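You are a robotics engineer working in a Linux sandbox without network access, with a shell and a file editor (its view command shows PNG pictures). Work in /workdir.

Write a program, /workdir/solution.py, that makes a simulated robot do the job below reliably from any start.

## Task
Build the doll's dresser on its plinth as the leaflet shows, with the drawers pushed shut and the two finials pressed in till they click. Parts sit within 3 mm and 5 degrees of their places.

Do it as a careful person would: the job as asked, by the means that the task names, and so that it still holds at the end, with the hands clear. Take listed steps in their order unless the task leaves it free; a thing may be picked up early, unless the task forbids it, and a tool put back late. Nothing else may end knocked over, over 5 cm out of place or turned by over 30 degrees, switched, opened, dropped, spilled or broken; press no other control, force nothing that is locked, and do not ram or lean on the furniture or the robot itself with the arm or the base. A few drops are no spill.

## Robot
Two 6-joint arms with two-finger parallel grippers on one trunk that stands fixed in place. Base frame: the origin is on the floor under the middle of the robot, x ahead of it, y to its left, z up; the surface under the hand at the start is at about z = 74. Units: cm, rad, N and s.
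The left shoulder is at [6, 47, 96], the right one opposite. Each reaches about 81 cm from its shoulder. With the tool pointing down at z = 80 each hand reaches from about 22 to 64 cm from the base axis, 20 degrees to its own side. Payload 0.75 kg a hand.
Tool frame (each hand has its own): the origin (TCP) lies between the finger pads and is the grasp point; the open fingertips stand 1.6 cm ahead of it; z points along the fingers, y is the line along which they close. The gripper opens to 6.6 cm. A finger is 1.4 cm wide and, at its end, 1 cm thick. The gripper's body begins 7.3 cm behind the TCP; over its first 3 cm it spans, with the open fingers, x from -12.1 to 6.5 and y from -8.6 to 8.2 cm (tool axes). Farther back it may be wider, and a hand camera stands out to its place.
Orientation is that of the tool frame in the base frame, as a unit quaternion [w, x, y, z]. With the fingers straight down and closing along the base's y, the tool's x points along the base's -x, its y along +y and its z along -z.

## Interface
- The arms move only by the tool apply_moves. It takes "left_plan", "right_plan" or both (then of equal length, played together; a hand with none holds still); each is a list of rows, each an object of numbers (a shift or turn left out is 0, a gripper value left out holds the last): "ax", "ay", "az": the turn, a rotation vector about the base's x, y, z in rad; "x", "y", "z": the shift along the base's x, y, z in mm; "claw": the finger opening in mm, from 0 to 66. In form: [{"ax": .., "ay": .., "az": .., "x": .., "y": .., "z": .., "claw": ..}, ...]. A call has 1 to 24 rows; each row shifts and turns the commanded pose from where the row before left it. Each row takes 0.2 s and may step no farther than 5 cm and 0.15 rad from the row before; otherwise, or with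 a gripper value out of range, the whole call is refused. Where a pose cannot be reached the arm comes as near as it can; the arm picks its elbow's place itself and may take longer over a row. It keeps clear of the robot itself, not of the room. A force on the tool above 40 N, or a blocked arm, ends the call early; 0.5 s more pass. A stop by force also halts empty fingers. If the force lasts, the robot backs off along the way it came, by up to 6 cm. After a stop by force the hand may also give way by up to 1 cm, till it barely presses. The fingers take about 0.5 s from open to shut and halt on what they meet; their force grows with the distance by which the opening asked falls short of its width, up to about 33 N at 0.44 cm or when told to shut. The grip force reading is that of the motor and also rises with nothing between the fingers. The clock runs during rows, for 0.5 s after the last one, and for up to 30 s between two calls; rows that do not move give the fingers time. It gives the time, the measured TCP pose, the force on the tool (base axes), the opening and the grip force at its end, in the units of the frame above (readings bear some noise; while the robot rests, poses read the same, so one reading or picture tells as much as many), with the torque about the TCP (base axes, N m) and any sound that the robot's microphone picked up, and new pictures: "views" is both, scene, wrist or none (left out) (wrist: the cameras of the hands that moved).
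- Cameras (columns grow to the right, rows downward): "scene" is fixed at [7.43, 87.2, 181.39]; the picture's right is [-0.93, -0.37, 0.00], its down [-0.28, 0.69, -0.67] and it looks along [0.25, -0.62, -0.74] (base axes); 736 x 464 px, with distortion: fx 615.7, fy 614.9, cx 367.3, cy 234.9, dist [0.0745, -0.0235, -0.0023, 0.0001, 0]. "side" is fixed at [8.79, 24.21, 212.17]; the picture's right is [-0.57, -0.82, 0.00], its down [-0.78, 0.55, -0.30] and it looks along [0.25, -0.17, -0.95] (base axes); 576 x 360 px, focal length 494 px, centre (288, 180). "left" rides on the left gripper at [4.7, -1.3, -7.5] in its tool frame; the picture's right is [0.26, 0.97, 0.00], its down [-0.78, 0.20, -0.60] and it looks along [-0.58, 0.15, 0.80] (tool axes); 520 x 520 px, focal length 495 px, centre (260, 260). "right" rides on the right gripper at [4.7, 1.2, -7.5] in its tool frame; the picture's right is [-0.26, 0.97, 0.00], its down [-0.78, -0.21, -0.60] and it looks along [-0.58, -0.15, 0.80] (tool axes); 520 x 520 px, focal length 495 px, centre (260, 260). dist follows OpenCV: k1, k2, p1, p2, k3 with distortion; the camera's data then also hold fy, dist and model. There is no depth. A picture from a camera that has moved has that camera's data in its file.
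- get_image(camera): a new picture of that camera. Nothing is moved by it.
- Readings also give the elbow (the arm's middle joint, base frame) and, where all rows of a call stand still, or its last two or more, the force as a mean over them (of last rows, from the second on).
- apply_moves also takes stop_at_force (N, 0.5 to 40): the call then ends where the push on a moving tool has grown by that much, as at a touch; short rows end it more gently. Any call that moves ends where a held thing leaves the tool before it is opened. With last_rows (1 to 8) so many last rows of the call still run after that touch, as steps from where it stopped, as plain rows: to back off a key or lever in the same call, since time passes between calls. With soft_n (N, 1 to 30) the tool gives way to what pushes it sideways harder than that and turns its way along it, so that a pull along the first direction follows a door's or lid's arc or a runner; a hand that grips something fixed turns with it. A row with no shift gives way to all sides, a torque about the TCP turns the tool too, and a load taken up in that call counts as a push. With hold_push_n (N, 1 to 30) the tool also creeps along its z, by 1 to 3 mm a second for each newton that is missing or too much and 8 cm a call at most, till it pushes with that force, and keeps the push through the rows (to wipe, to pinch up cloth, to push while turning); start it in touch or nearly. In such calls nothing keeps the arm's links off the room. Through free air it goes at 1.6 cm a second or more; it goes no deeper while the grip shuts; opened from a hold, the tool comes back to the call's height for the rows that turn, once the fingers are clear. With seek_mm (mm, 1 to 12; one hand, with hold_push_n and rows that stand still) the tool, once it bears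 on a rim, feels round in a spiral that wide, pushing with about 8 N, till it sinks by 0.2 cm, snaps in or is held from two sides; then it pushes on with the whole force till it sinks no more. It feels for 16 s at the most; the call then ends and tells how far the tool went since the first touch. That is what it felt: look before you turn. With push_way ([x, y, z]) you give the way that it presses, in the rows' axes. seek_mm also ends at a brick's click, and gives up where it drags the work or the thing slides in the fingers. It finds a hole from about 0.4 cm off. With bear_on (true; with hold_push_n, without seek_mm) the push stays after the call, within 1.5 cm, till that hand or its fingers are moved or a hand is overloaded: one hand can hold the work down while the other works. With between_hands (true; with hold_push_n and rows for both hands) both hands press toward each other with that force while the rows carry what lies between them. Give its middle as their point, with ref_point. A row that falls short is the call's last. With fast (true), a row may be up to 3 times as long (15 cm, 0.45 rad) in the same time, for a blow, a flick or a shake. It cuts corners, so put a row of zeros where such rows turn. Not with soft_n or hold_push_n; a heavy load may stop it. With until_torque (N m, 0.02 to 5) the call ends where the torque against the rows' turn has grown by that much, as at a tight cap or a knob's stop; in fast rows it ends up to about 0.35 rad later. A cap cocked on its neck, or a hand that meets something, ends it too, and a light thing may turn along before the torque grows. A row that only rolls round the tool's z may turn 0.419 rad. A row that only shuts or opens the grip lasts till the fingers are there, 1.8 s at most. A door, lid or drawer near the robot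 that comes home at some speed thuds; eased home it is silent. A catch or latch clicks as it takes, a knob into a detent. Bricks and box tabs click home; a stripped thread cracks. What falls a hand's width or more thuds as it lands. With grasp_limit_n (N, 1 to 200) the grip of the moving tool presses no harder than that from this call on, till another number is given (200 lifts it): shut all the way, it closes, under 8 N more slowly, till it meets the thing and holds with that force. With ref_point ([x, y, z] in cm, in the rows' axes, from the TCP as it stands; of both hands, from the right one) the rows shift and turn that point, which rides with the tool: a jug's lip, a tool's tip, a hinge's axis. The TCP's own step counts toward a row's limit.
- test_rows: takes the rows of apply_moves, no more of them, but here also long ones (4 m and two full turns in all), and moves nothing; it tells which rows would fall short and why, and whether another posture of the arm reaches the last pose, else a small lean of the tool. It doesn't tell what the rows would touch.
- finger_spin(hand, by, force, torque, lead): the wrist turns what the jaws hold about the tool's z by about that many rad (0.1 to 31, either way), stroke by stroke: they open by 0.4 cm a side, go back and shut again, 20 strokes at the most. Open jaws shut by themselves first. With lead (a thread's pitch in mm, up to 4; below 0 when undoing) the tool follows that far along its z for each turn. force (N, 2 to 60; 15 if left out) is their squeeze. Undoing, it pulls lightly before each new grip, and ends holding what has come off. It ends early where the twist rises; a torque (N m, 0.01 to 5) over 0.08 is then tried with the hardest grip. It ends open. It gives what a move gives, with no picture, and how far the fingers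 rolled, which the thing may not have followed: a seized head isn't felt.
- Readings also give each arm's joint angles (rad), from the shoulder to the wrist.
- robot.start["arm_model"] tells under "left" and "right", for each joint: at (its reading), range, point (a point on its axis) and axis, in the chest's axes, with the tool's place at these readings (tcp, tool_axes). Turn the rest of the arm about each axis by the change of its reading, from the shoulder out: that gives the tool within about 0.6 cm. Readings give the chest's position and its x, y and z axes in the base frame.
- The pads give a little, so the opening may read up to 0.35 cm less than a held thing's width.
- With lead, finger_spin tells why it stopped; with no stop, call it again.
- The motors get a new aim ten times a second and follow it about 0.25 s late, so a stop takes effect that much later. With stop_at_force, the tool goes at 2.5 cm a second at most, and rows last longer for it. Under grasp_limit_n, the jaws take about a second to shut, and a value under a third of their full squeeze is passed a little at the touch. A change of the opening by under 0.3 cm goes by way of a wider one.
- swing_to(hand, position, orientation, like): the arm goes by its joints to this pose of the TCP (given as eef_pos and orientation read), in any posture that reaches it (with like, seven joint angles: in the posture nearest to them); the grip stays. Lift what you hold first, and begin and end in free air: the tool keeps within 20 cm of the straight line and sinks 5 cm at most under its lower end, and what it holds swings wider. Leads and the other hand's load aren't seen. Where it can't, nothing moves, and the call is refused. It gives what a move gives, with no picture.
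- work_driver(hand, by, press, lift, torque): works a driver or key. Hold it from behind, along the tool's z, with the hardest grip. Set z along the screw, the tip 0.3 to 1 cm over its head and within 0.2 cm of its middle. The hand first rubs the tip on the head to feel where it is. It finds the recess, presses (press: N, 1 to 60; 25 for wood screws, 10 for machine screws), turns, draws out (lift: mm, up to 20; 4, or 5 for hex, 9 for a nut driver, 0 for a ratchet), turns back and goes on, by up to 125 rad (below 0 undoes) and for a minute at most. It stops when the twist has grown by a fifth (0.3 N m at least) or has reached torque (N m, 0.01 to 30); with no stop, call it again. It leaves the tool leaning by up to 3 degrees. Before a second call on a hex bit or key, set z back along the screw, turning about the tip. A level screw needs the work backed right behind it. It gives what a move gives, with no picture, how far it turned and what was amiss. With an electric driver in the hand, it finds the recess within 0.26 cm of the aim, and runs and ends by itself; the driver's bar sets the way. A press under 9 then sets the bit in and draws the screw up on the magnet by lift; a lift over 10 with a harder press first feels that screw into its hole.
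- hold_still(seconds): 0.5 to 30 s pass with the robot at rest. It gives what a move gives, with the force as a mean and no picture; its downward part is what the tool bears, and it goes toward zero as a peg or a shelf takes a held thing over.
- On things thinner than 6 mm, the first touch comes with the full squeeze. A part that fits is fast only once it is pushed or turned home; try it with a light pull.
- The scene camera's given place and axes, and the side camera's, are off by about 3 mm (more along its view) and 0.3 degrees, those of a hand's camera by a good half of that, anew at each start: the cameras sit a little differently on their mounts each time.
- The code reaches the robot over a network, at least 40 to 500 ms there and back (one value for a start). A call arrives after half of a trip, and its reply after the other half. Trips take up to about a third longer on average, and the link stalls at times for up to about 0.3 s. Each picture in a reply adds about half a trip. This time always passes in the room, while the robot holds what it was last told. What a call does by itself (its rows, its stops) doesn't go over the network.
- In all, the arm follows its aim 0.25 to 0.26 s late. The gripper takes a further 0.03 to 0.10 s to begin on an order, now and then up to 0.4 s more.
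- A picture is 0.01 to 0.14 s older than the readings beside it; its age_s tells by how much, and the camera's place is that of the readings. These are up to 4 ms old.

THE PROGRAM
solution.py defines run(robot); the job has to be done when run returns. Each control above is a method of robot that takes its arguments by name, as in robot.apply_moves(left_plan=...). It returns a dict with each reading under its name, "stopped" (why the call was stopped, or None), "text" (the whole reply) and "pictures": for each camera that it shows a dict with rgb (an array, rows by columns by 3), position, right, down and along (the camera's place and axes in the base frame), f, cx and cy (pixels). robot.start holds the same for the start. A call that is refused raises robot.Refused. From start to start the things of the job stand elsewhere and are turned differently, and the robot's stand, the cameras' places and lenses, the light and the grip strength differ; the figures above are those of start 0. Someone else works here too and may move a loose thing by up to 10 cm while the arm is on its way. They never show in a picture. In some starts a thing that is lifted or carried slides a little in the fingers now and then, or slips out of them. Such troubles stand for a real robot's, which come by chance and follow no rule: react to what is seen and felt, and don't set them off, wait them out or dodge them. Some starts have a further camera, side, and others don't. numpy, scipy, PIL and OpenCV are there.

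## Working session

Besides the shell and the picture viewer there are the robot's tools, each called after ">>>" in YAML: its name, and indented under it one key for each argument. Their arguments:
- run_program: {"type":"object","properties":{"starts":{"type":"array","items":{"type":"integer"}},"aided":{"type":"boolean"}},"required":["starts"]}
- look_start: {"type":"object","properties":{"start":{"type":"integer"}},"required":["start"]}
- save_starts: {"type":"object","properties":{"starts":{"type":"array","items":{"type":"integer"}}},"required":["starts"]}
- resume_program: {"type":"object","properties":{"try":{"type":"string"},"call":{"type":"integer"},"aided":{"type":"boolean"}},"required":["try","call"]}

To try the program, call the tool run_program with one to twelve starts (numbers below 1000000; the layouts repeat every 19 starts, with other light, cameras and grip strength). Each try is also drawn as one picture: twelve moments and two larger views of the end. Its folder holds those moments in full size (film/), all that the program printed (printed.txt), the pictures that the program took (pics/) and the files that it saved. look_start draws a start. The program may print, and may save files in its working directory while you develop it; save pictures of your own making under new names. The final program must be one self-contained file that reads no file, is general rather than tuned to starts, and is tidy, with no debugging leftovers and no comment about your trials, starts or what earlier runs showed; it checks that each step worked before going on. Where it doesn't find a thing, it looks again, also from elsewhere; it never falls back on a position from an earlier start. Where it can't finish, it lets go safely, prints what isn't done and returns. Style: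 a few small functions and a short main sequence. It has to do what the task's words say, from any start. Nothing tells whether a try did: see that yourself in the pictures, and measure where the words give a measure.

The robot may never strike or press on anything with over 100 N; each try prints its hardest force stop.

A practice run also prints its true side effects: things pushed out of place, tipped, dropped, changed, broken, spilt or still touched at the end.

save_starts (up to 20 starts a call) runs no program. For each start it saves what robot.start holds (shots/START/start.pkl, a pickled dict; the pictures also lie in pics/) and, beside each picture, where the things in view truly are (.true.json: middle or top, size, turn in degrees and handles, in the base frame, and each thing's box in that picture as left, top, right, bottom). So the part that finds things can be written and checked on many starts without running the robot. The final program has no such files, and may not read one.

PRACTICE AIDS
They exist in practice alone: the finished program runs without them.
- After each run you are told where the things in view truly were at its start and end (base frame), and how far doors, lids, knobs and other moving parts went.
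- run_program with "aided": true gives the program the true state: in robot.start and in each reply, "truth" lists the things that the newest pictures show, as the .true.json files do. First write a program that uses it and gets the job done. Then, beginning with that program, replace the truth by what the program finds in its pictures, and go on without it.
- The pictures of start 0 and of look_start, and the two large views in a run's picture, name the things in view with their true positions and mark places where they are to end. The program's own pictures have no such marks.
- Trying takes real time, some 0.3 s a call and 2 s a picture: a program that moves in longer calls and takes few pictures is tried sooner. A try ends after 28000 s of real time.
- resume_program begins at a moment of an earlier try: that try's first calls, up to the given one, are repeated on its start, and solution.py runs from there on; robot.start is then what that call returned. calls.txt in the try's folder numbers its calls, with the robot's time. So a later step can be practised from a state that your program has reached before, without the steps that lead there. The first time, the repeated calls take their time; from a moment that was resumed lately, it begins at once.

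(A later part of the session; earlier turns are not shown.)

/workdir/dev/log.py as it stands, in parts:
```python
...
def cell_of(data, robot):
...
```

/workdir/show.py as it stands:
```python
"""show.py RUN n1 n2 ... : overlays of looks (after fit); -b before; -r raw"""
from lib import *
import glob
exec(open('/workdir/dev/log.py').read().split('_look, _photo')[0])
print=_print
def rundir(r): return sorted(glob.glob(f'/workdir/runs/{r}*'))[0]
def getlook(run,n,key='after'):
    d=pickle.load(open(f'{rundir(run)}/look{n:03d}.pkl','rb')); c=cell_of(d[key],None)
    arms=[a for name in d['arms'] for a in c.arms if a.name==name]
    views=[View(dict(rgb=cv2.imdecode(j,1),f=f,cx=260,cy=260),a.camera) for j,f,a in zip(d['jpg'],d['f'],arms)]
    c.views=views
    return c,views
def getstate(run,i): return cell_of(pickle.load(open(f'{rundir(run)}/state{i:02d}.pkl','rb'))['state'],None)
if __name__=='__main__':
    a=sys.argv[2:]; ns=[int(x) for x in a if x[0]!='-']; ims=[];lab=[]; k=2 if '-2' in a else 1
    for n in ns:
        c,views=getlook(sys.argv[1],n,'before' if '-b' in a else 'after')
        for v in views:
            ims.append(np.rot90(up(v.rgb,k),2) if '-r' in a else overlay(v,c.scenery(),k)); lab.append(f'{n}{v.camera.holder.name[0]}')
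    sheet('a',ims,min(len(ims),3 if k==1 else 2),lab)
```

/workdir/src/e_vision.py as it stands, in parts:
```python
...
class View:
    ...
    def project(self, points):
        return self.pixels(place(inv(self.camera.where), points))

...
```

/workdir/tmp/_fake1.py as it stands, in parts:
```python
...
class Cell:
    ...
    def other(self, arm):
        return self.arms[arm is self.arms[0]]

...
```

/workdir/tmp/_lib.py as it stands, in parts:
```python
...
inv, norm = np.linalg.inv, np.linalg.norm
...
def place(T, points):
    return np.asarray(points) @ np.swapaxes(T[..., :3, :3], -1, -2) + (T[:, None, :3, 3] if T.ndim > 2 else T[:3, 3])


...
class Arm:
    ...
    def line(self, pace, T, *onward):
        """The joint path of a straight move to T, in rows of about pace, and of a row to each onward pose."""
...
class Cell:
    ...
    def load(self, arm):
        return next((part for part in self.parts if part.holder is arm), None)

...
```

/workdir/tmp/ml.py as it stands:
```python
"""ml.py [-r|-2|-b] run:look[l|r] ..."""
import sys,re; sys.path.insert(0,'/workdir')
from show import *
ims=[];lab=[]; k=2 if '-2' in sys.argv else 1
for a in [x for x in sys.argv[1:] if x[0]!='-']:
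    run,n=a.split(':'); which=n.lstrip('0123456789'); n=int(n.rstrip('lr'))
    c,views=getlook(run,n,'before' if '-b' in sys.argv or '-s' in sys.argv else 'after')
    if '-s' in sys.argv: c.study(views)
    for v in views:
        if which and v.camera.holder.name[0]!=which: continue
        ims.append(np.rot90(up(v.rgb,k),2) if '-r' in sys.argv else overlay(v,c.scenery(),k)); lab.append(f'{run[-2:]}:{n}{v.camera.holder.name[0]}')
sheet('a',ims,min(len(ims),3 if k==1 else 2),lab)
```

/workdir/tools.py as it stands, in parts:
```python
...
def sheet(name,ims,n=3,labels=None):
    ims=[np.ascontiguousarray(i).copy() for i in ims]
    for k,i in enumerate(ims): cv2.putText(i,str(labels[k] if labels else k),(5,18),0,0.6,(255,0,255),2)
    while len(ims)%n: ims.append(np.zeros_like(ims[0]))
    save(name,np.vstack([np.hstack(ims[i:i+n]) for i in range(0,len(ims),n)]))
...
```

```bash
cd /workdir && cat > tmp/t80.py <<'EOF'
import sys; sys.path.insert(0,'/workdir')
from show import *
M=pickle.load(open(f'{rundir(sys.argv[1])}/moves.pkl','rb')); a,b=int(sys.argv[2]),int(sys.argv[3]); n=0
np.set_printoptions(precision=3)
for m in M:
    if m[0]=='look': n+=1
    elif a<=n<=b: 
        _,name,start,path,order,reading,error,force,trim,phase,F=m
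        print(n,name[0],phase,'goal',path[-1],'order',order,'read',reading,'F',F)
print(error)
EOF
python3 tmp/t80.py 019_start44 20 20; python3 tmp/t80.py 019_start44 23 23;  python3 tmp/t80.py 019_start44 43 46; python3 tmp/ml.py 019_start44:44 019_start44:46 019_start44:47l; ls runs/019_start44/film | head -20
```

```text
20 l take goal [ 0.567  1.146  0.651  0.606  1.056 -1.234] order [ 0.582  1.142  0.618  0.562  1.094 -1.213] read [ 0.58   1.132  0.645  0.567  1.084 -1.232] F [-9.6, 6.2, 8.8]
20 l take goal [ 0.567  1.146  0.651  0.606  1.056 -1.234] order [ 0.581  1.147  0.619  0.559  1.095 -1.207] read [ 0.58   1.137  0.635  0.567  1.089 -1.218] F [-12.7, 8.4, 10.6]
20 l take goal [ 0.567  1.146  0.651  0.606  1.056 -1.234] order [ 0.58   1.153  0.625  0.556  1.093 -1.208] read [ 0.582  1.14   0.628  0.56   1.089 -1.216] F [-12.3, 7.3, 12.6]
20 l take goal [ 0.567  1.146  0.651  0.606  1.056 -1.234] order [ 0.577  1.157  0.631  0.556  1.091 -1.21 ] read [ 0.58   1.137  0.635  0.569  1.088 -1.223] F [-4.7, 2.8, 14.3]
20 l take goal [ 0.567  1.146  0.651  0.606  1.056 -1.234] order [ 0.576  1.162  0.636  0.552  1.09  -1.208] read [ 0.58   1.132  0.643  0.562  1.081 -1.222] F [-9.0, 4.8, 17.1]
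20 l recover goal [ 0.581  1.128  0.63   0.617  1.045 -1.243] order [ 0.58   1.111  0.629  0.573  1.078 -1.225] read [ 0.585  1.137  0.637  0.572  1.073 -1.229] F [17.0, -11.5, -1.0]
20 l recover goal [ 0.555  1.054  0.739  0.629  1.039 -1.275] order [ 0.556  1.033  0.736  0.587  1.072 -1.258] read [ 0.561  1.078  0.735  0.579  1.073 -1.253] F [18.4, -12.5, -5.2]
20 l travel goal [ 0.55   1.079  0.732  0.614  1.055 -1.259] order [ 0.554  1.081  0.713  0.567  1.089 -1.238] read [ 0.56   1.093  0.712  0.565  1.099 -1.241] F [-12.1, 6.5, 4.5]
[-0.01  -0.003  0.004  0.046 -0.03  -0.015  0.49  -0.613 -0.022]
23 l take goal [ 0.568  1.148  0.648  0.605  1.056 -1.232] order [ 0.578  1.139  0.63   0.56   1.087 -1.213] read [ 0.572  1.152  0.635  0.559  1.095 -1.22 ] F [-15.8, 10.4, 4.2]
23 l take goal [ 0.568  1.148  0.648  0.605  1.056 -1.232] order [ 0.58   1.14   0.633  0.564  1.082 -1.212] read [ 0.575  1.146  0.648  0.565  1.08  -1.223] F [-15.7, 10.5, 5.1]
23 l take goal [ 0.568  1.148  0.648  0.605  1.056 -1.232] order [ 0.581  1.142  0.631  0.56   1.09  -1.21 ] read [ 0.575  1.144  0.65   0.555  1.084 -1.215] F [-14.2, 9.9, 6.2]
23 l take goal [ 0.58   1.208  0.568  0.596  1.065 -1.207] order [ 0.594  1.205  0.547  0.554  1.101 -1.187] read [ 0.595  1.201  0.588  0.552  1.089 -1.197] F [-16.5, 12.1, 3.4]
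23 l None goal [ 0.582  1.154  0.587  0.581  1.09  -1.181] order [ 0.591  1.121  0.566  0.54   1.126 -1.161] read [ 0.591  1.16   0.581  0.538  1.123 -1.164] F [15.7, -9.3, -5.4]
23 l travel goal [ 0.445  0.658  1.536  1.146  1.085 -1.661] order [ 0.448  0.632  1.53   1.113  1.12  -1.649] read [ 0.452  0.664  1.536  1.103  1.118 -1.648] F [10.2, -5.4, -4.7]
[-0.009 -0.004  0.005  0.044 -0.033 -0.014  0.433 -0.598 -0.014]
43 l take goal [-0.168  1.028  0.587  0.94   1.57  -1.63 ] order [-0.152  1.008  0.578  0.907  1.603 -1.611] read [-0.158  1.025  0.608  0.899  1.598 -1.621] F [6.2, 2.0, -0.8]
43 l take goal [-0.168  1.028  0.587  0.94   1.57  -1.63 ] order [-0.152  1.018  0.572  0.905  1.602 -1.609] read [-0.159  1.021  0.615  0.901  1.586 -1.625] F [18.2, 3.9, 3.2]
43 l take goal [-0.168  1.028  0.587  0.94   1.57  -1.63 ] order [-0.152  1.026  0.567  0.902  1.607 -1.604] read [-0.156  1.026  0.603  0.895  1.596 -1.613] F [11.4, 2.9, 3.5]
43 l take goal [-0.168  1.028  0.587  0.94   1.57  -1.63 ] order [-0.153  1.016  0.562  0.907  1.608 -1.606] read [-0.158  1.031  0.6    0.899  1.603 -1.621] F [-9.4, 0.1, -2.1]
43 l take goal [-0.168  1.028  0.587  0.94   1.57  -1.63 ] order [-0.152  1.008  0.557  0.904  1.604 -1.604] read [-0.157  1.019  0.59   0.897  1.593 -1.616] F [13.2, 2.7, 0.2]
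43 l take goal [-0.148  1.03   0.612  0.941  1.537 -1.64 ] order [-0.132  1.032  0.585  0.909  1.573 -1.615] read [-0.146  1.023  0.617  0.915  1.561 -1.632] F [13.2, 3.9, 7.7]
43 l recover goal [-0.172  1.022  0.594  0.958  1.562 -1.636] order [-0.167  0.994  0.553  0.92   1.6   -1.605] read [-0.161  1.018  0.597  0.915  1.587 -1.621] F [0.1, -0.8, -4.7]
43 l recover goal [-0.204  1.022  0.543  0.957  1.614 -1.615] order [-0.199  1.021  0.505  0.922  1.65  -1.585] read [-0.192  1.023  0.543  0.916  1.641 -1.599] F [-18.4, -3.6, -1.5]
43 l travel goal [-0.196  1.032  0.539  0.94   1.618 -1.611] order [-0.181  1.031  0.511  0.899  1.654 -1.582] read [-0.183  1.028  0.551  0.892  1.641 -1.597] F [-11.5, -1.7, -0.5]
44 l take goal [-0.169  1.025  0.594  0.941  1.569 -1.635] order [-0.154  1.007  0.573  0.912  1.602 -1.614] read [-0.159  1.019  0.607  0.901  1.596 -1.621] F [15.4, 3.0, 0.3]
44 l take goal [-0.169  1.025  0.594  0.941  1.569 -1.635] order [-0.154  1.023  0.568  0.908  1.601 -1.614] read [-0.158  1.022  0.606  0.899  1.589 -1.628] F [5.1, 0.2, 1.6]
44 l take goal [-0.148  1.027  0.619  0.942  1.536 -1.645] order [-0.133  1.029  0.591  0.913  1.57  -1.621] read [-0.156  1.023  0.613  0.902  1.566 -1.628] F [-5.5, 2.8, 5.3]
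44 l recover goal [-0.183  1.023  0.57   0.943  1.574 -1.627] order [-0.179  1.002  0.528  0.909  1.61  -1.596] read [-0.172  1.028  0.557  0.904  1.604 -1.604] F [-3.8, -1.4, -3.9]
44 l recover goal [-0.214  1.036  0.492  0.947  1.635 -1.594] order [-0.21   1.036  0.453  0.917  1.671 -1.564] read [-0.203  1.032  0.51   0.906  1.656 -1.587] F [-14.5, -2.7, -3.0]
44 l travel goal [ 0.3  -0.35  1.9   0.    1.5   0.3 ] order [ 0.315 -0.359  1.887 -0.043  1.529  0.326] read [ 0.312 -0.345  1.888 -0.042  1.532  0.319] F [7.2, 0.0, 3.8]
44 r travel goal [ 0.3  -0.35  1.9   0.    1.5   0.3 ] order [ 0.302 -0.359  1.896 -0.022  1.47   0.372] read [ 0.309 -0.344  1.894 -0.021  1.474  0.374] F [6.2, 3.6, 4.2]
44 l travel goal [-0.196  1.028  0.547  0.941  1.616 -1.616] order [-0.192  1.022  0.52   0.912  1.648 -1.598] read [-0.188  1.021  0.56   0.901  1.636 -1.607] F [-8.5, -1.5, 0.7]
45 l take goal [-0.169  1.027  0.59   0.941  1.571 -1.633] order [-0.153  1.015  0.574  0.908  1.603 -1.614] read [-0.158  1.022  0.612  0.899  1.587 -1.625] F [13.4, 2.9, 1.4]
45 l take goal [-0.169  1.027  0.59   0.941  1.571 -1.633] order [-0.153  1.02   0.568  0.908  1.607 -1.611] read [-0.155  1.026  0.585  0.899  1.602 -1.613] F [3.5, 0.1, 2.8]
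45 l take goal [-0.169  1.027  0.59   0.941  1.571 -1.633] order [-0.155  1.011  0.572  0.909  1.604 -1.614] read [-0.157  1.025  0.604  0.902  1.594 -1.62 ] F [5.7, 1.3, -0.9]
45 l take goal [-0.148  1.029  0.615  0.942  1.538 -1.643] order [-0.134  1.028  0.593  0.906  1.572 -1.624] read [-0.156  1.024  0.611  0.904  1.566 -1.632] F [12.5, 4.4, 7.2]
45 l recover goal [-0.182  1.02   0.593  0.948  1.565 -1.64 ] order [-0.179  0.993  0.556  0.912  1.602 -1.614] read [-0.171  1.021  0.587  0.909  1.594 -1.621] F [0.1, -0.1, -3.2]
45 l recover goal [-0.213  1.026  0.528  0.95   1.623 -1.613] order [-0.21   1.024  0.493  0.918  1.659 -1.587] read [-0.202  1.025  0.541  0.911  1.644 -1.606] F [-15.6, -3.3, -2.1]
45 l travel goal [ 0.3  -0.35  1.9   0.    1.5   0.3 ] order [ 0.314 -0.358  1.885 -0.043  1.53   0.326] read [ 0.316 -0.341  1.885 -0.042  1.531  0.326] F [7.1, 0.1, 3.4]
45 r travel goal [ 0.3  -0.35  1.9   0.    1.5   0.3 ] order [ 0.311 -0.346  1.887 -0.02   1.464  0.38 ] read [ 0.308 -0.348  1.901 -0.022  1.472  0.375] F [-4.7, -4.0, -2.8]
45 l travel goal [-0.196  1.031  0.542  0.94   1.618 -1.614] order [-0.193  1.025  0.513  0.913  1.652 -1.597] read [-0.185  1.027  0.543  0.906  1.645 -1.6  ] F [-7.7, -1.4, 0.9]
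46 l take goal [-0.168  1.027  0.59   0.941  1.571 -1.633] order [-0.155  1.008  0.577  0.903  1.601 -1.616] read [-0.158  1.024  0.593  0.899  1.601 -1.62 ] F [-13.4, -1.6, -1.0]
46 l take goal [-0.168  1.027  0.59   0.941  1.571 -1.633] order [-0.154  1.014  0.577  0.904  1.599 -1.616] read [-0.156  1.027  0.595  0.895  1.592 -1.62 ] F [11.2, 0.8, 1.7]
46 l take goal [-0.148  1.029  0.615  0.942  1.538 -1.644] order [-0.135  1.024  0.601  0.912  1.568 -1.626] read [-0.138  1.026  0.625  0.899  1.562 -1.632] F [6.2, 1.2, 3.2]
46 r travel goal [ 0.3  -0.35  1.9   0.    1.5   0.3 ] order [ 0.301 -0.354  1.898 -0.019  1.463  0.373] read [ 0.311 -0.346  1.901 -0.023  1.469  0.375] F [6.0, 4.3, 4.0]
[-0.007 -0.004 -0.     0.02   0.031 -0.075  1.398 -1.08  -0.112]
00_0s.png
01_36s.png
02_65s.png
03_91s.png
04_126s.png
05_160s.png
06_216s.png
07_275s.png
08_340s.png
09_426s.png
10_562s.png
11_683s.png
```

View /workdir/tmp/a.png

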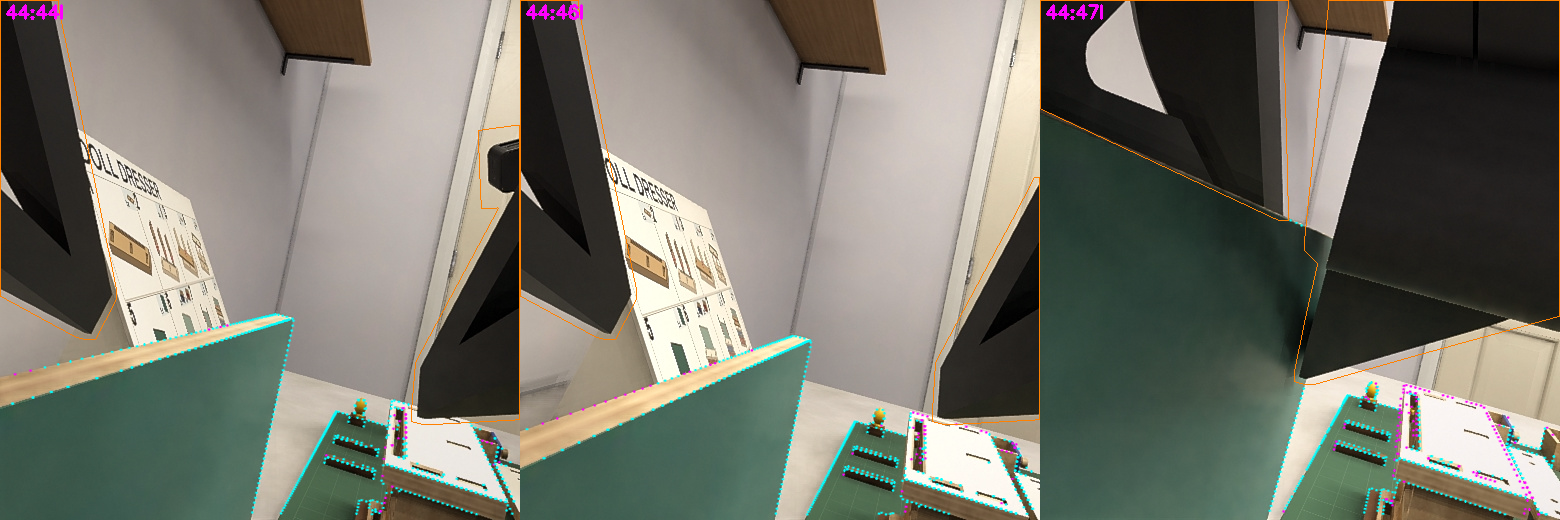

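```bash
cd /workdir && cat > tmp/t81.py <<'EOF'
"""find looks which show the other hand's camera mount well"""
import sys; sys.path.insert(0,'/workdir')
from show import *
out=[]
for f in sorted(glob.glob('/workdir/runs/019*/look*.pkl'))[::2]:
    run=f.split('/')[-2]; n=int(f[-7:-4]); d=pickle.load(open(f,'rb')); c=cell_of(d['after'],None)
    for a in c.arms:
        if a.name not in d['arms']: continue
        M=inv(a.camera.where)@a.other.where; p=place(M,np.array([4.5,0,-8.]))
        u=p[:2]/p[2]*495
        if p[2]>5 and abs(u[0])<110 and -40<u[1]<200 and p[2]<32:
            out.append((round(p[2],1),run[-2:],n,a.name[0],(inv(M)[:3,3]-(4.5,0,-8)).round(),u.round()))
out.sort(key=lambda o:o[0])
for o in out[:40]: print(o)
EOF
python3 tmp/t81.py
```

```text
(np.float64(17.0), '55', 65, 'r', array([16., -7., -5.]), array([-45., 167.]))
(np.float64(18.8), '45', 62, 'l', array([19., -0., -6.]), array([-13., 190.]))
(np.float64(21.0), '56', 10, 'r', array([ 6.,  1., 22.]), array([ 81., 185.]))
(np.float64(22.1), '39', 61, 'r', array([ 11., -16., -12.]), array([-49., 148.]))
(np.float64(22.8), '40', 68, 'l', array([ 13.,   1., -19.]), array([-3., 58.]))
(np.float64(24.4), '39', 49, 'r', array([  6.,  17., -17.]), array([-80.,  59.]))
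(np.float64(25.0), '42', 46, 'r', array([ 2., 27.,  0.]), array([ 41., 186.]))
(np.float64(25.0), '42', 62, 'r', array([ 3., 27.,  1.]), array([ 72., 190.]))
(np.float64(26.7), '47', 30, 'l', array([-19.,  19.,   8.]), array([-23., 178.]))
(np.float64(26.7), '56', 8, 'l', array([-14.,   1.,  24.]), array([-82., 101.]))
(np.float64(27.2), '53', 24, 'l', array([-17.,   2.,  22.]), array([-73.,  91.]))
(np.float64(27.2), '53', 24, 'r', array([-19.,  -1.,  19.]), array([64., 20.]))
(np.float64(27.5), '41', 20, 'r', array([-19.,  -1.,  20.]), array([ 48., -25.]))
(np.float64(27.6), '41', 20, 'l', array([-15.,   1.,  24.]), array([-60.,  74.]))
(np.float64(27.7), '55', 25, 'l', array([-16.,   1.,  23.]), array([-78.,  54.]))
(np.float64(27.8), '55', 25, 'r', array([-19.,  -2.,  21.]), array([ 51., -15.]))
(np.float64(28.0), '42', 38, 'r', array([-22.,  16., -10.]), array([ 35., 148.]))
(np.float64(28.1), '43', 41, 'r', array([-22.,  17., -10.]), array([-82., 130.]))
(np.float64(28.1), '53', 54, 'r', array([-22.,  16., -10.]), array([ 35., 151.]))
(np.float64(28.2), '41', 42, 'r', array([-23.,  16., -10.]), array([ 26., 149.]))
(np.float64(28.3), '55', 55, 'r', array([-22.,  16., -10.]), array([-81., 124.]))
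(np.float64(28.7), '39', 47, 'r', array([-15.,  23., -12.]), array([-70., 137.]))
(np.float64(28.9), '43', 21, 'l', array([-22.,  22.,   3.]), array([ -8., 196.]))
(np.float64(29.2), '43', 53, 'r', array([-23.,  16., -11.]), array([-84., 113.]))
(np.float64(29.2), '53', 48, 'r', array([-24.,  16., -10.]), array([ 15., 154.]))
(np.float64(29.4), '47', 24, 'l', array([-16.,  27.,   2.]), array([-12., 184.]))
(np.float64(29.4), '55', 49, 'r', array([-24.,  16., -10.]), array([ 15., 151.]))
(np.float64(29.5), '39', 41, 'r', array([-24.,  16., -10.]), array([ 20., 161.]))
(np.float64(29.6), '41', 18, 'l', array([-8.,  1., 29.]), array([-63.,  -1.]))
(np.float64(29.7), '53', 64, 'r', array([-24.,  16., -11.]), array([  8., 149.]))
(np.float64(29.8), '55', 17, 'l', array([-9.,  1., 29.]), array([-62.,  -9.]))
(np.float64(29.9), '47', 52, 'l', array([-26., -17.,  -4.]), array([-25., 165.]))
(np.float64(31.0), '53', 22, 'l', array([-12.,   2.,  30.]), array([-72., 107.]))
```

```bash
cd /workdir && cat > tmp/t82.py <<'EOF'
import sys; sys.path.insert(0,'/workdir')
from show import *
ims=[]
for a in sys.argv[1:]:
    run,n=a.split(':'); w=n[-1]; c,views=getlook('019_start'+run,int(n[:-1])); v=[v for v in views if v.camera.holder.name[0]==w][0]; o=v.camera.holder.other; k=3
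    im=cv2.resize(np.uint8(255*(v.rgb/255.)**.55),None,fx=k,fy=k,interpolation=cv2.INTER_CUBIC)
    def px(p): return tuple(np.round((v.project(place(o.where,np.array(p,float)))+.5)*k).astype(int).tolist())
    def box(b,col):
        P=np.array(list(itertools.product(*np.reshape(b,(3,2)))))
        for p,q in itertools.combinations(P,2):
            if (p!=q).sum()==1: cv2.line(im,px(p),px(q),col,1,cv2.LINE_AA)
    box((-3.2,3.4,-8.3,8.3,-10,-7.2),(255,255,0)); s=o.sign
    box((4.3,6.5,s*1.4-1.1,s*1.4+1.1,-9.3,-7.1),(0,255,255))
    x,y=px((3,0,-8)); im=np.pad(im,((400,400),(400,400),(0,0))); ims.append(im[y:y+760,x:x+760])
sheet('a',ims,min(3,len(ims)),sys.argv[1:])
EOF
python3 tmp/t82.py 55:65r 45:62l 56:10r 40:68l 39:49r 42:46r
```

```text
(no output)
```

View /workdir/tmp/a.png

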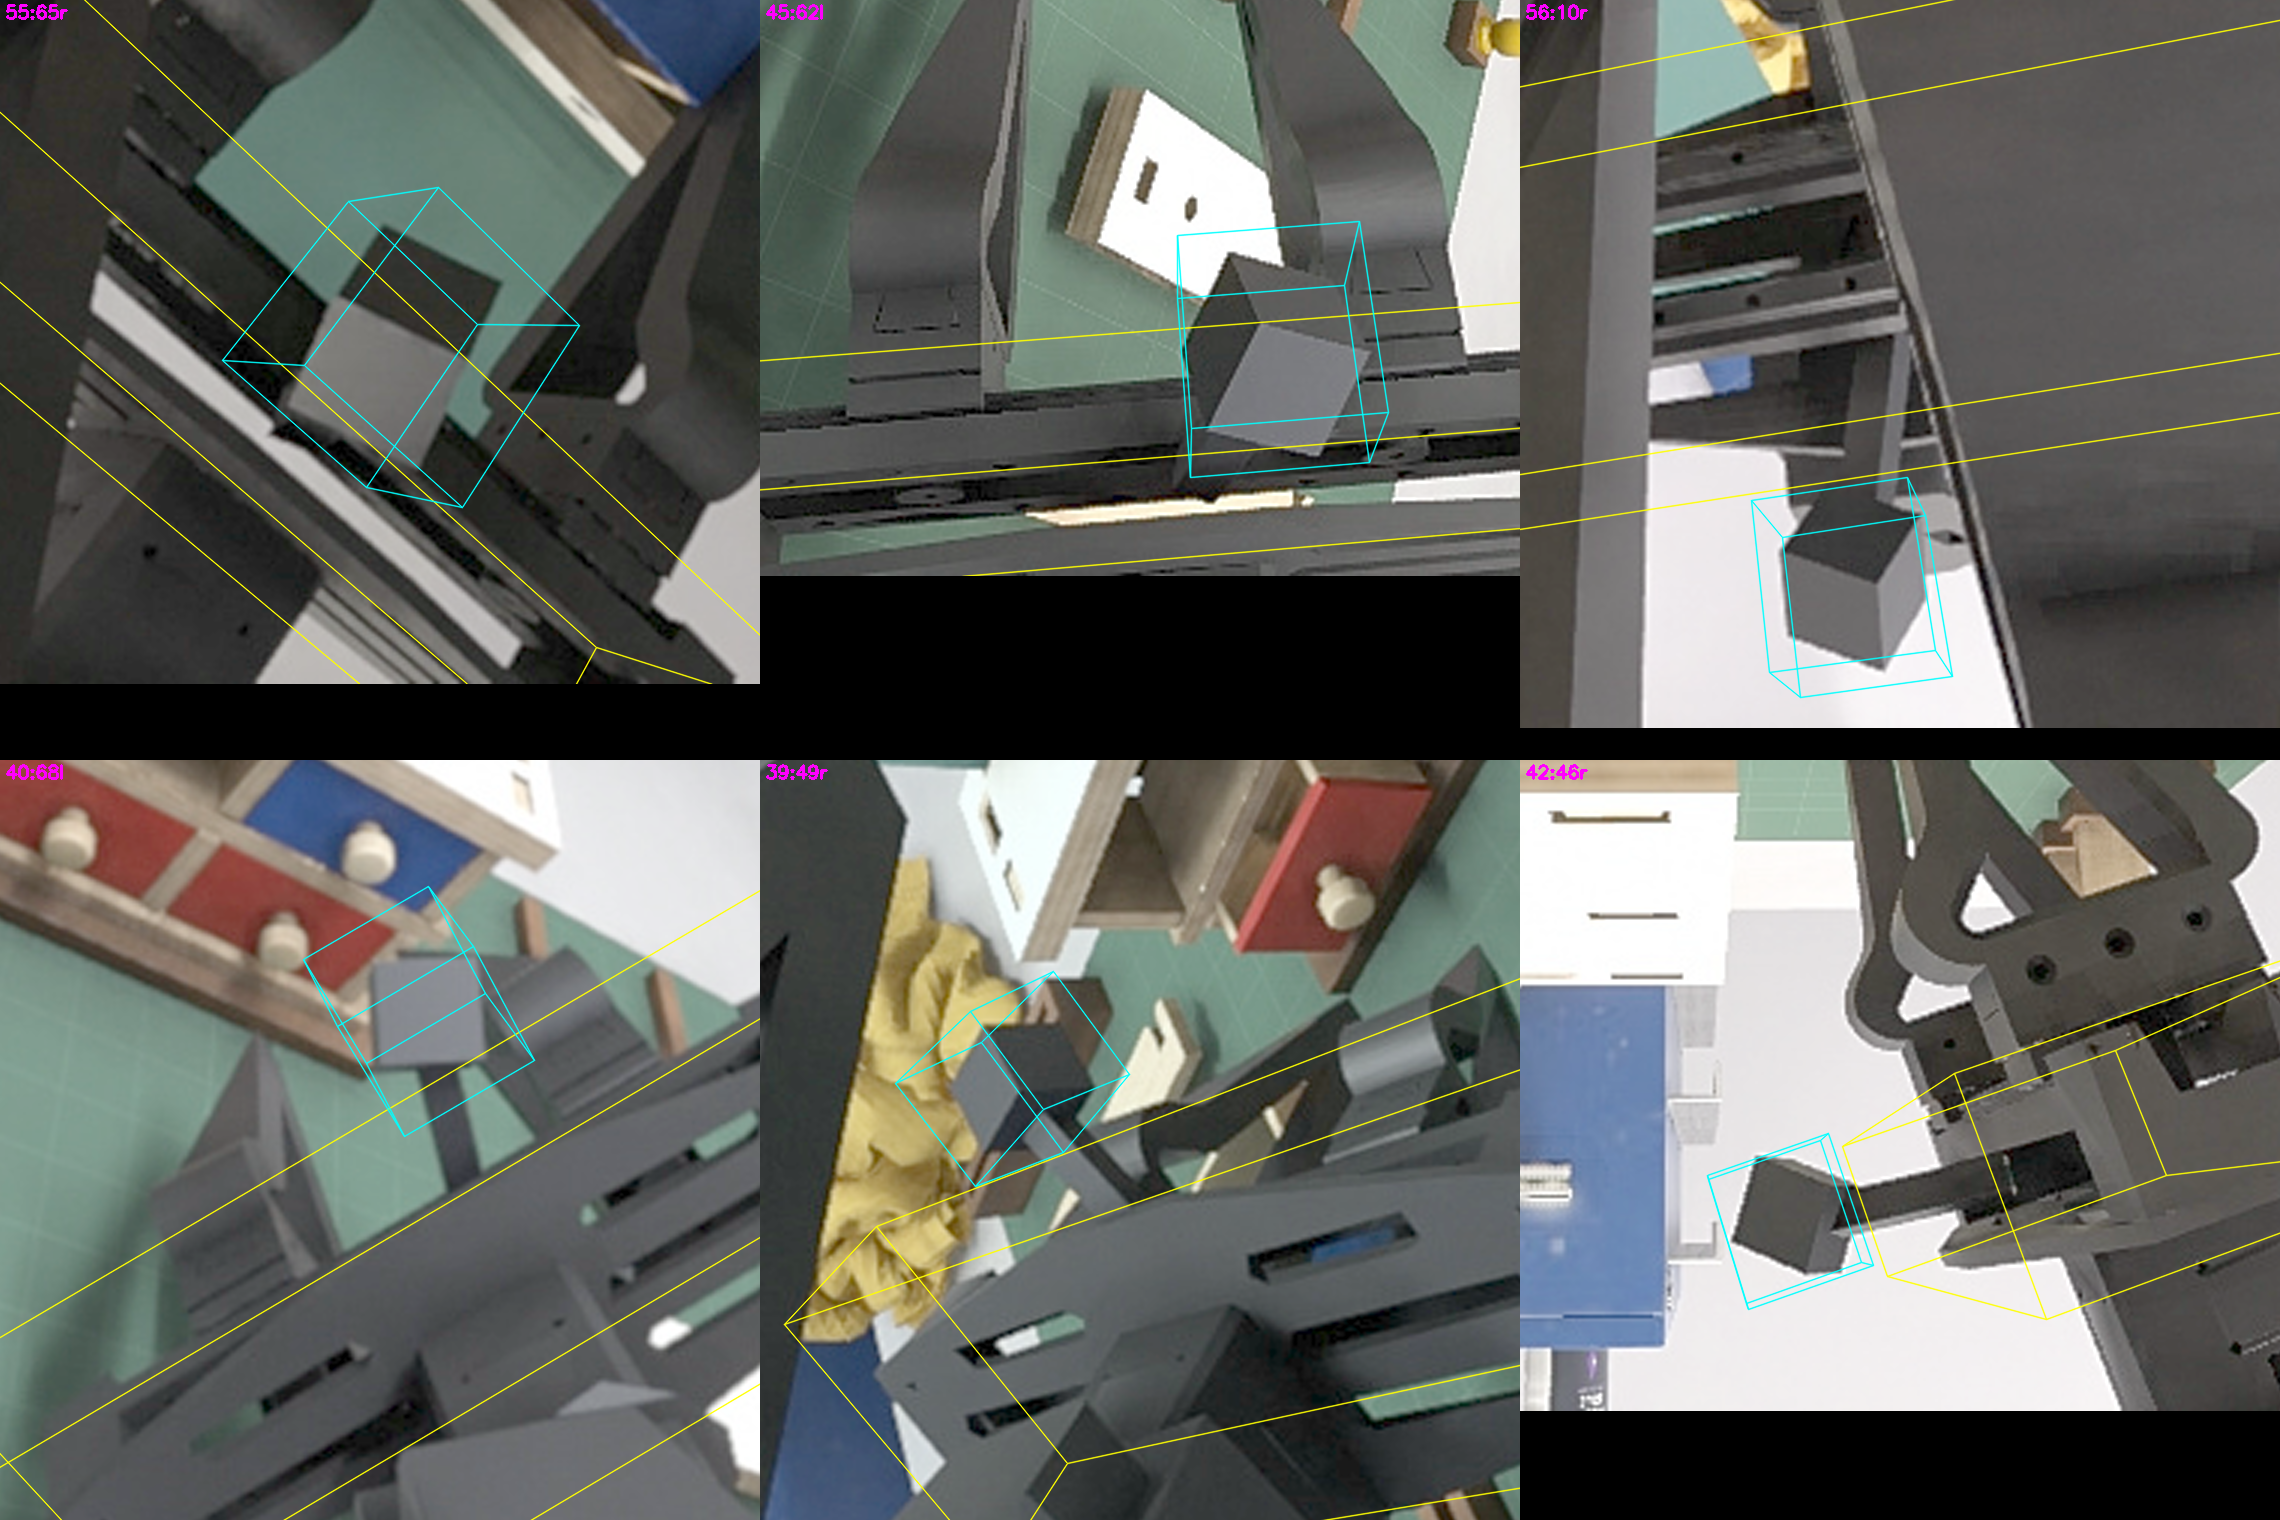

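```bash
cd /workdir && cat tmp/t74.py; python3 tmp/t74.py 019_start44:20 5; grep -A12 "STEP 5" runs/019_start56/log.txt | cut -c1-200
```

```text
import sys; sys.path.insert(0,'/workdir')
from show import *
run,n=sys.argv[1].split(':'); n=int(n)
c,v=getlook(run,n)
M=pickle.load(open(rundir(run)+'/moves.pkl','rb'))
k=[i for i,m in enumerate(M) if m[0]=='look'][n-1]
for m in M[k+1:k+1+int(sys.argv[2])]:
    if m[0]!='move': continue
    a=[a for a in c.arms if a.name==m[1]][0]; q=m[5]+m[6][:6]; T=a.tool(q)
    print(m[1],m[9],q,T[:3,3],m[10],'room',room_for_arm(a,q[None],6.5,c.obstacles()))
    for p in c.obstacles():
        g=room_for_arm(a,q[None],6.5,[p])[0]
        if g<1.6:
            pts=place(inv(T)@p.where,p.shape.points); B,R=hand_balls(a,np.eye(4)[None],6.5); d=(norm(pts[:,None]-B[0],axis=2)-R).min(1)
            print('    ',p.name,p.where[:3,3],round(g,2),pts[np.argsort(d)[:3]].round(1).tolist())
left take [ 0.57  1.13  0.65  0.61  1.05 -1.25] [ -3.43 -14.08   4.9 ] [-9.6, 6.2, 8.8] room [0.94]
     cupboard side [-0.35 -6.2   4.9 ] 0.94 [[4.4, 0.8, -7.7], [3.5, 2.8, -8.0], [5.0, 0.8, -6.9]]
left take [ 0.57  1.13  0.64  0.61  1.06 -1.23] [ -3.37 -14.13   4.93] [-12.7, 8.4, 10.6] room [0.92]
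     cupboard side [-0.35 -6.2   4.9 ] 0.92 [[4.5, 0.8, -7.7], [3.5, 2.7, -8.1], [5.1, 0.8, -6.9]]
left take [ 0.57  1.14  0.63  0.61  1.06 -1.23] [ -3.35 -14.17   4.88] [-12.3, 7.3, 12.6] room [0.87]
     cupboard side [-0.35 -6.2   4.9 ] 0.87 [[4.5, 0.8, -7.8], [5.1, 0.8, -7.0], [3.5, 2.7, -8.1]]
left take [ 0.57  1.13  0.64  0.61  1.06 -1.24] [ -3.37 -14.13   4.93] [-4.7, 2.8, 14.3] room [0.9]
     cupboard side [-0.35 -6.2   4.9 ] 0.9 [[4.5, 0.8, -7.7], [3.5, 2.7, -8.1], [5.1, 0.8, -6.9]]
left take [ 0.57  1.13  0.65  0.61  1.05 -1.24] [ -3.31 -14.05   4.89] [-9.0, 4.8, 17.1] room [0.91]
     cupboard side [-0.35 -6.2   4.9 ] 0.91 [[4.4, 0.8, -7.7], [3.4, 2.7, -8.0], [5.0, 0.8, -6.9]]
[266 595s] === STEP 5 back panel
[266 595s] take back panel at [ 6.8 25.5  8.5] left w0.5 at [0.  3.8 3. ] z[ 0.11 -0.86 -0.5 ] cam[ 0.1 -0.5  0.9]
[269 605s]  look54 l +0.4 -0.8 +3.0|-0.0 -0.2 -0.1 all 485/583
[269 605s]      back panel 80/122 at [ 6.78 25.55  8.5 ] [-1.1 -0.2  0.1] changed -0.2 +0.4 -0.0|-1.1 -0.2 +0.1 true-est +0.2 -0.5 +0.0 yaw 0 tilt 0
[270 608s]        l move -0.0 -16.3 -16.0 miss -0.2 +0.8 +0.3|+0.1 -0.1 +0.0 F [3.2, 2.1, 3.0] open 1.49/0.1 
[271 611s]        l move +1.9 -13.8 -7.6 miss -1.7 +0.3 -0.4|-0.3 +0.2 -0.4 F [-14.3, -2.2, 2.3] open 1.49/0.1 
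[273 616s]        l move -0.0 +0.0 +35.0 miss -1.3 -1.9 -1.2|+0.5 +0.1 -0.4 F [6.2, 0.3, -5.4] open 0.45/23.1 
[274 616s]  look55 l -0.1 -0.0 -0.7|+0.0 +0.1 +0.0 all 138/178
[274 616s]      back panel 24/45 at [ 6.36 25.18 11.64] [-0.4  0.4  1.7] changed -0.1 +0.1 +2.4|+2.2 -0.4 -1.7 true-est +5.4 +2.2 +1.6 yaw 6 tilt 1
[274 616s] fit_in back panel to [2.23 0.   8.9 ]
[279 628s]  look56 l -0.1 +0.2 +0.1|+0.4 -0.0 +0.0 r +0.3 +0.5 -0.1|+0.1 +0.0 -0.2 all 1266/1405
[279 628s]      back panel 129/170 togo 10.05 off +3.1 +2.9 +100.6|+1.4 +0.1 +4.4 changed -0.9 -5.0 -1.9|+4.1 -1.0 -1.8 true-est +0.6 -0.9 -0.6 yaw 5 tilt 2
[279 628s] pass_gate 9
```

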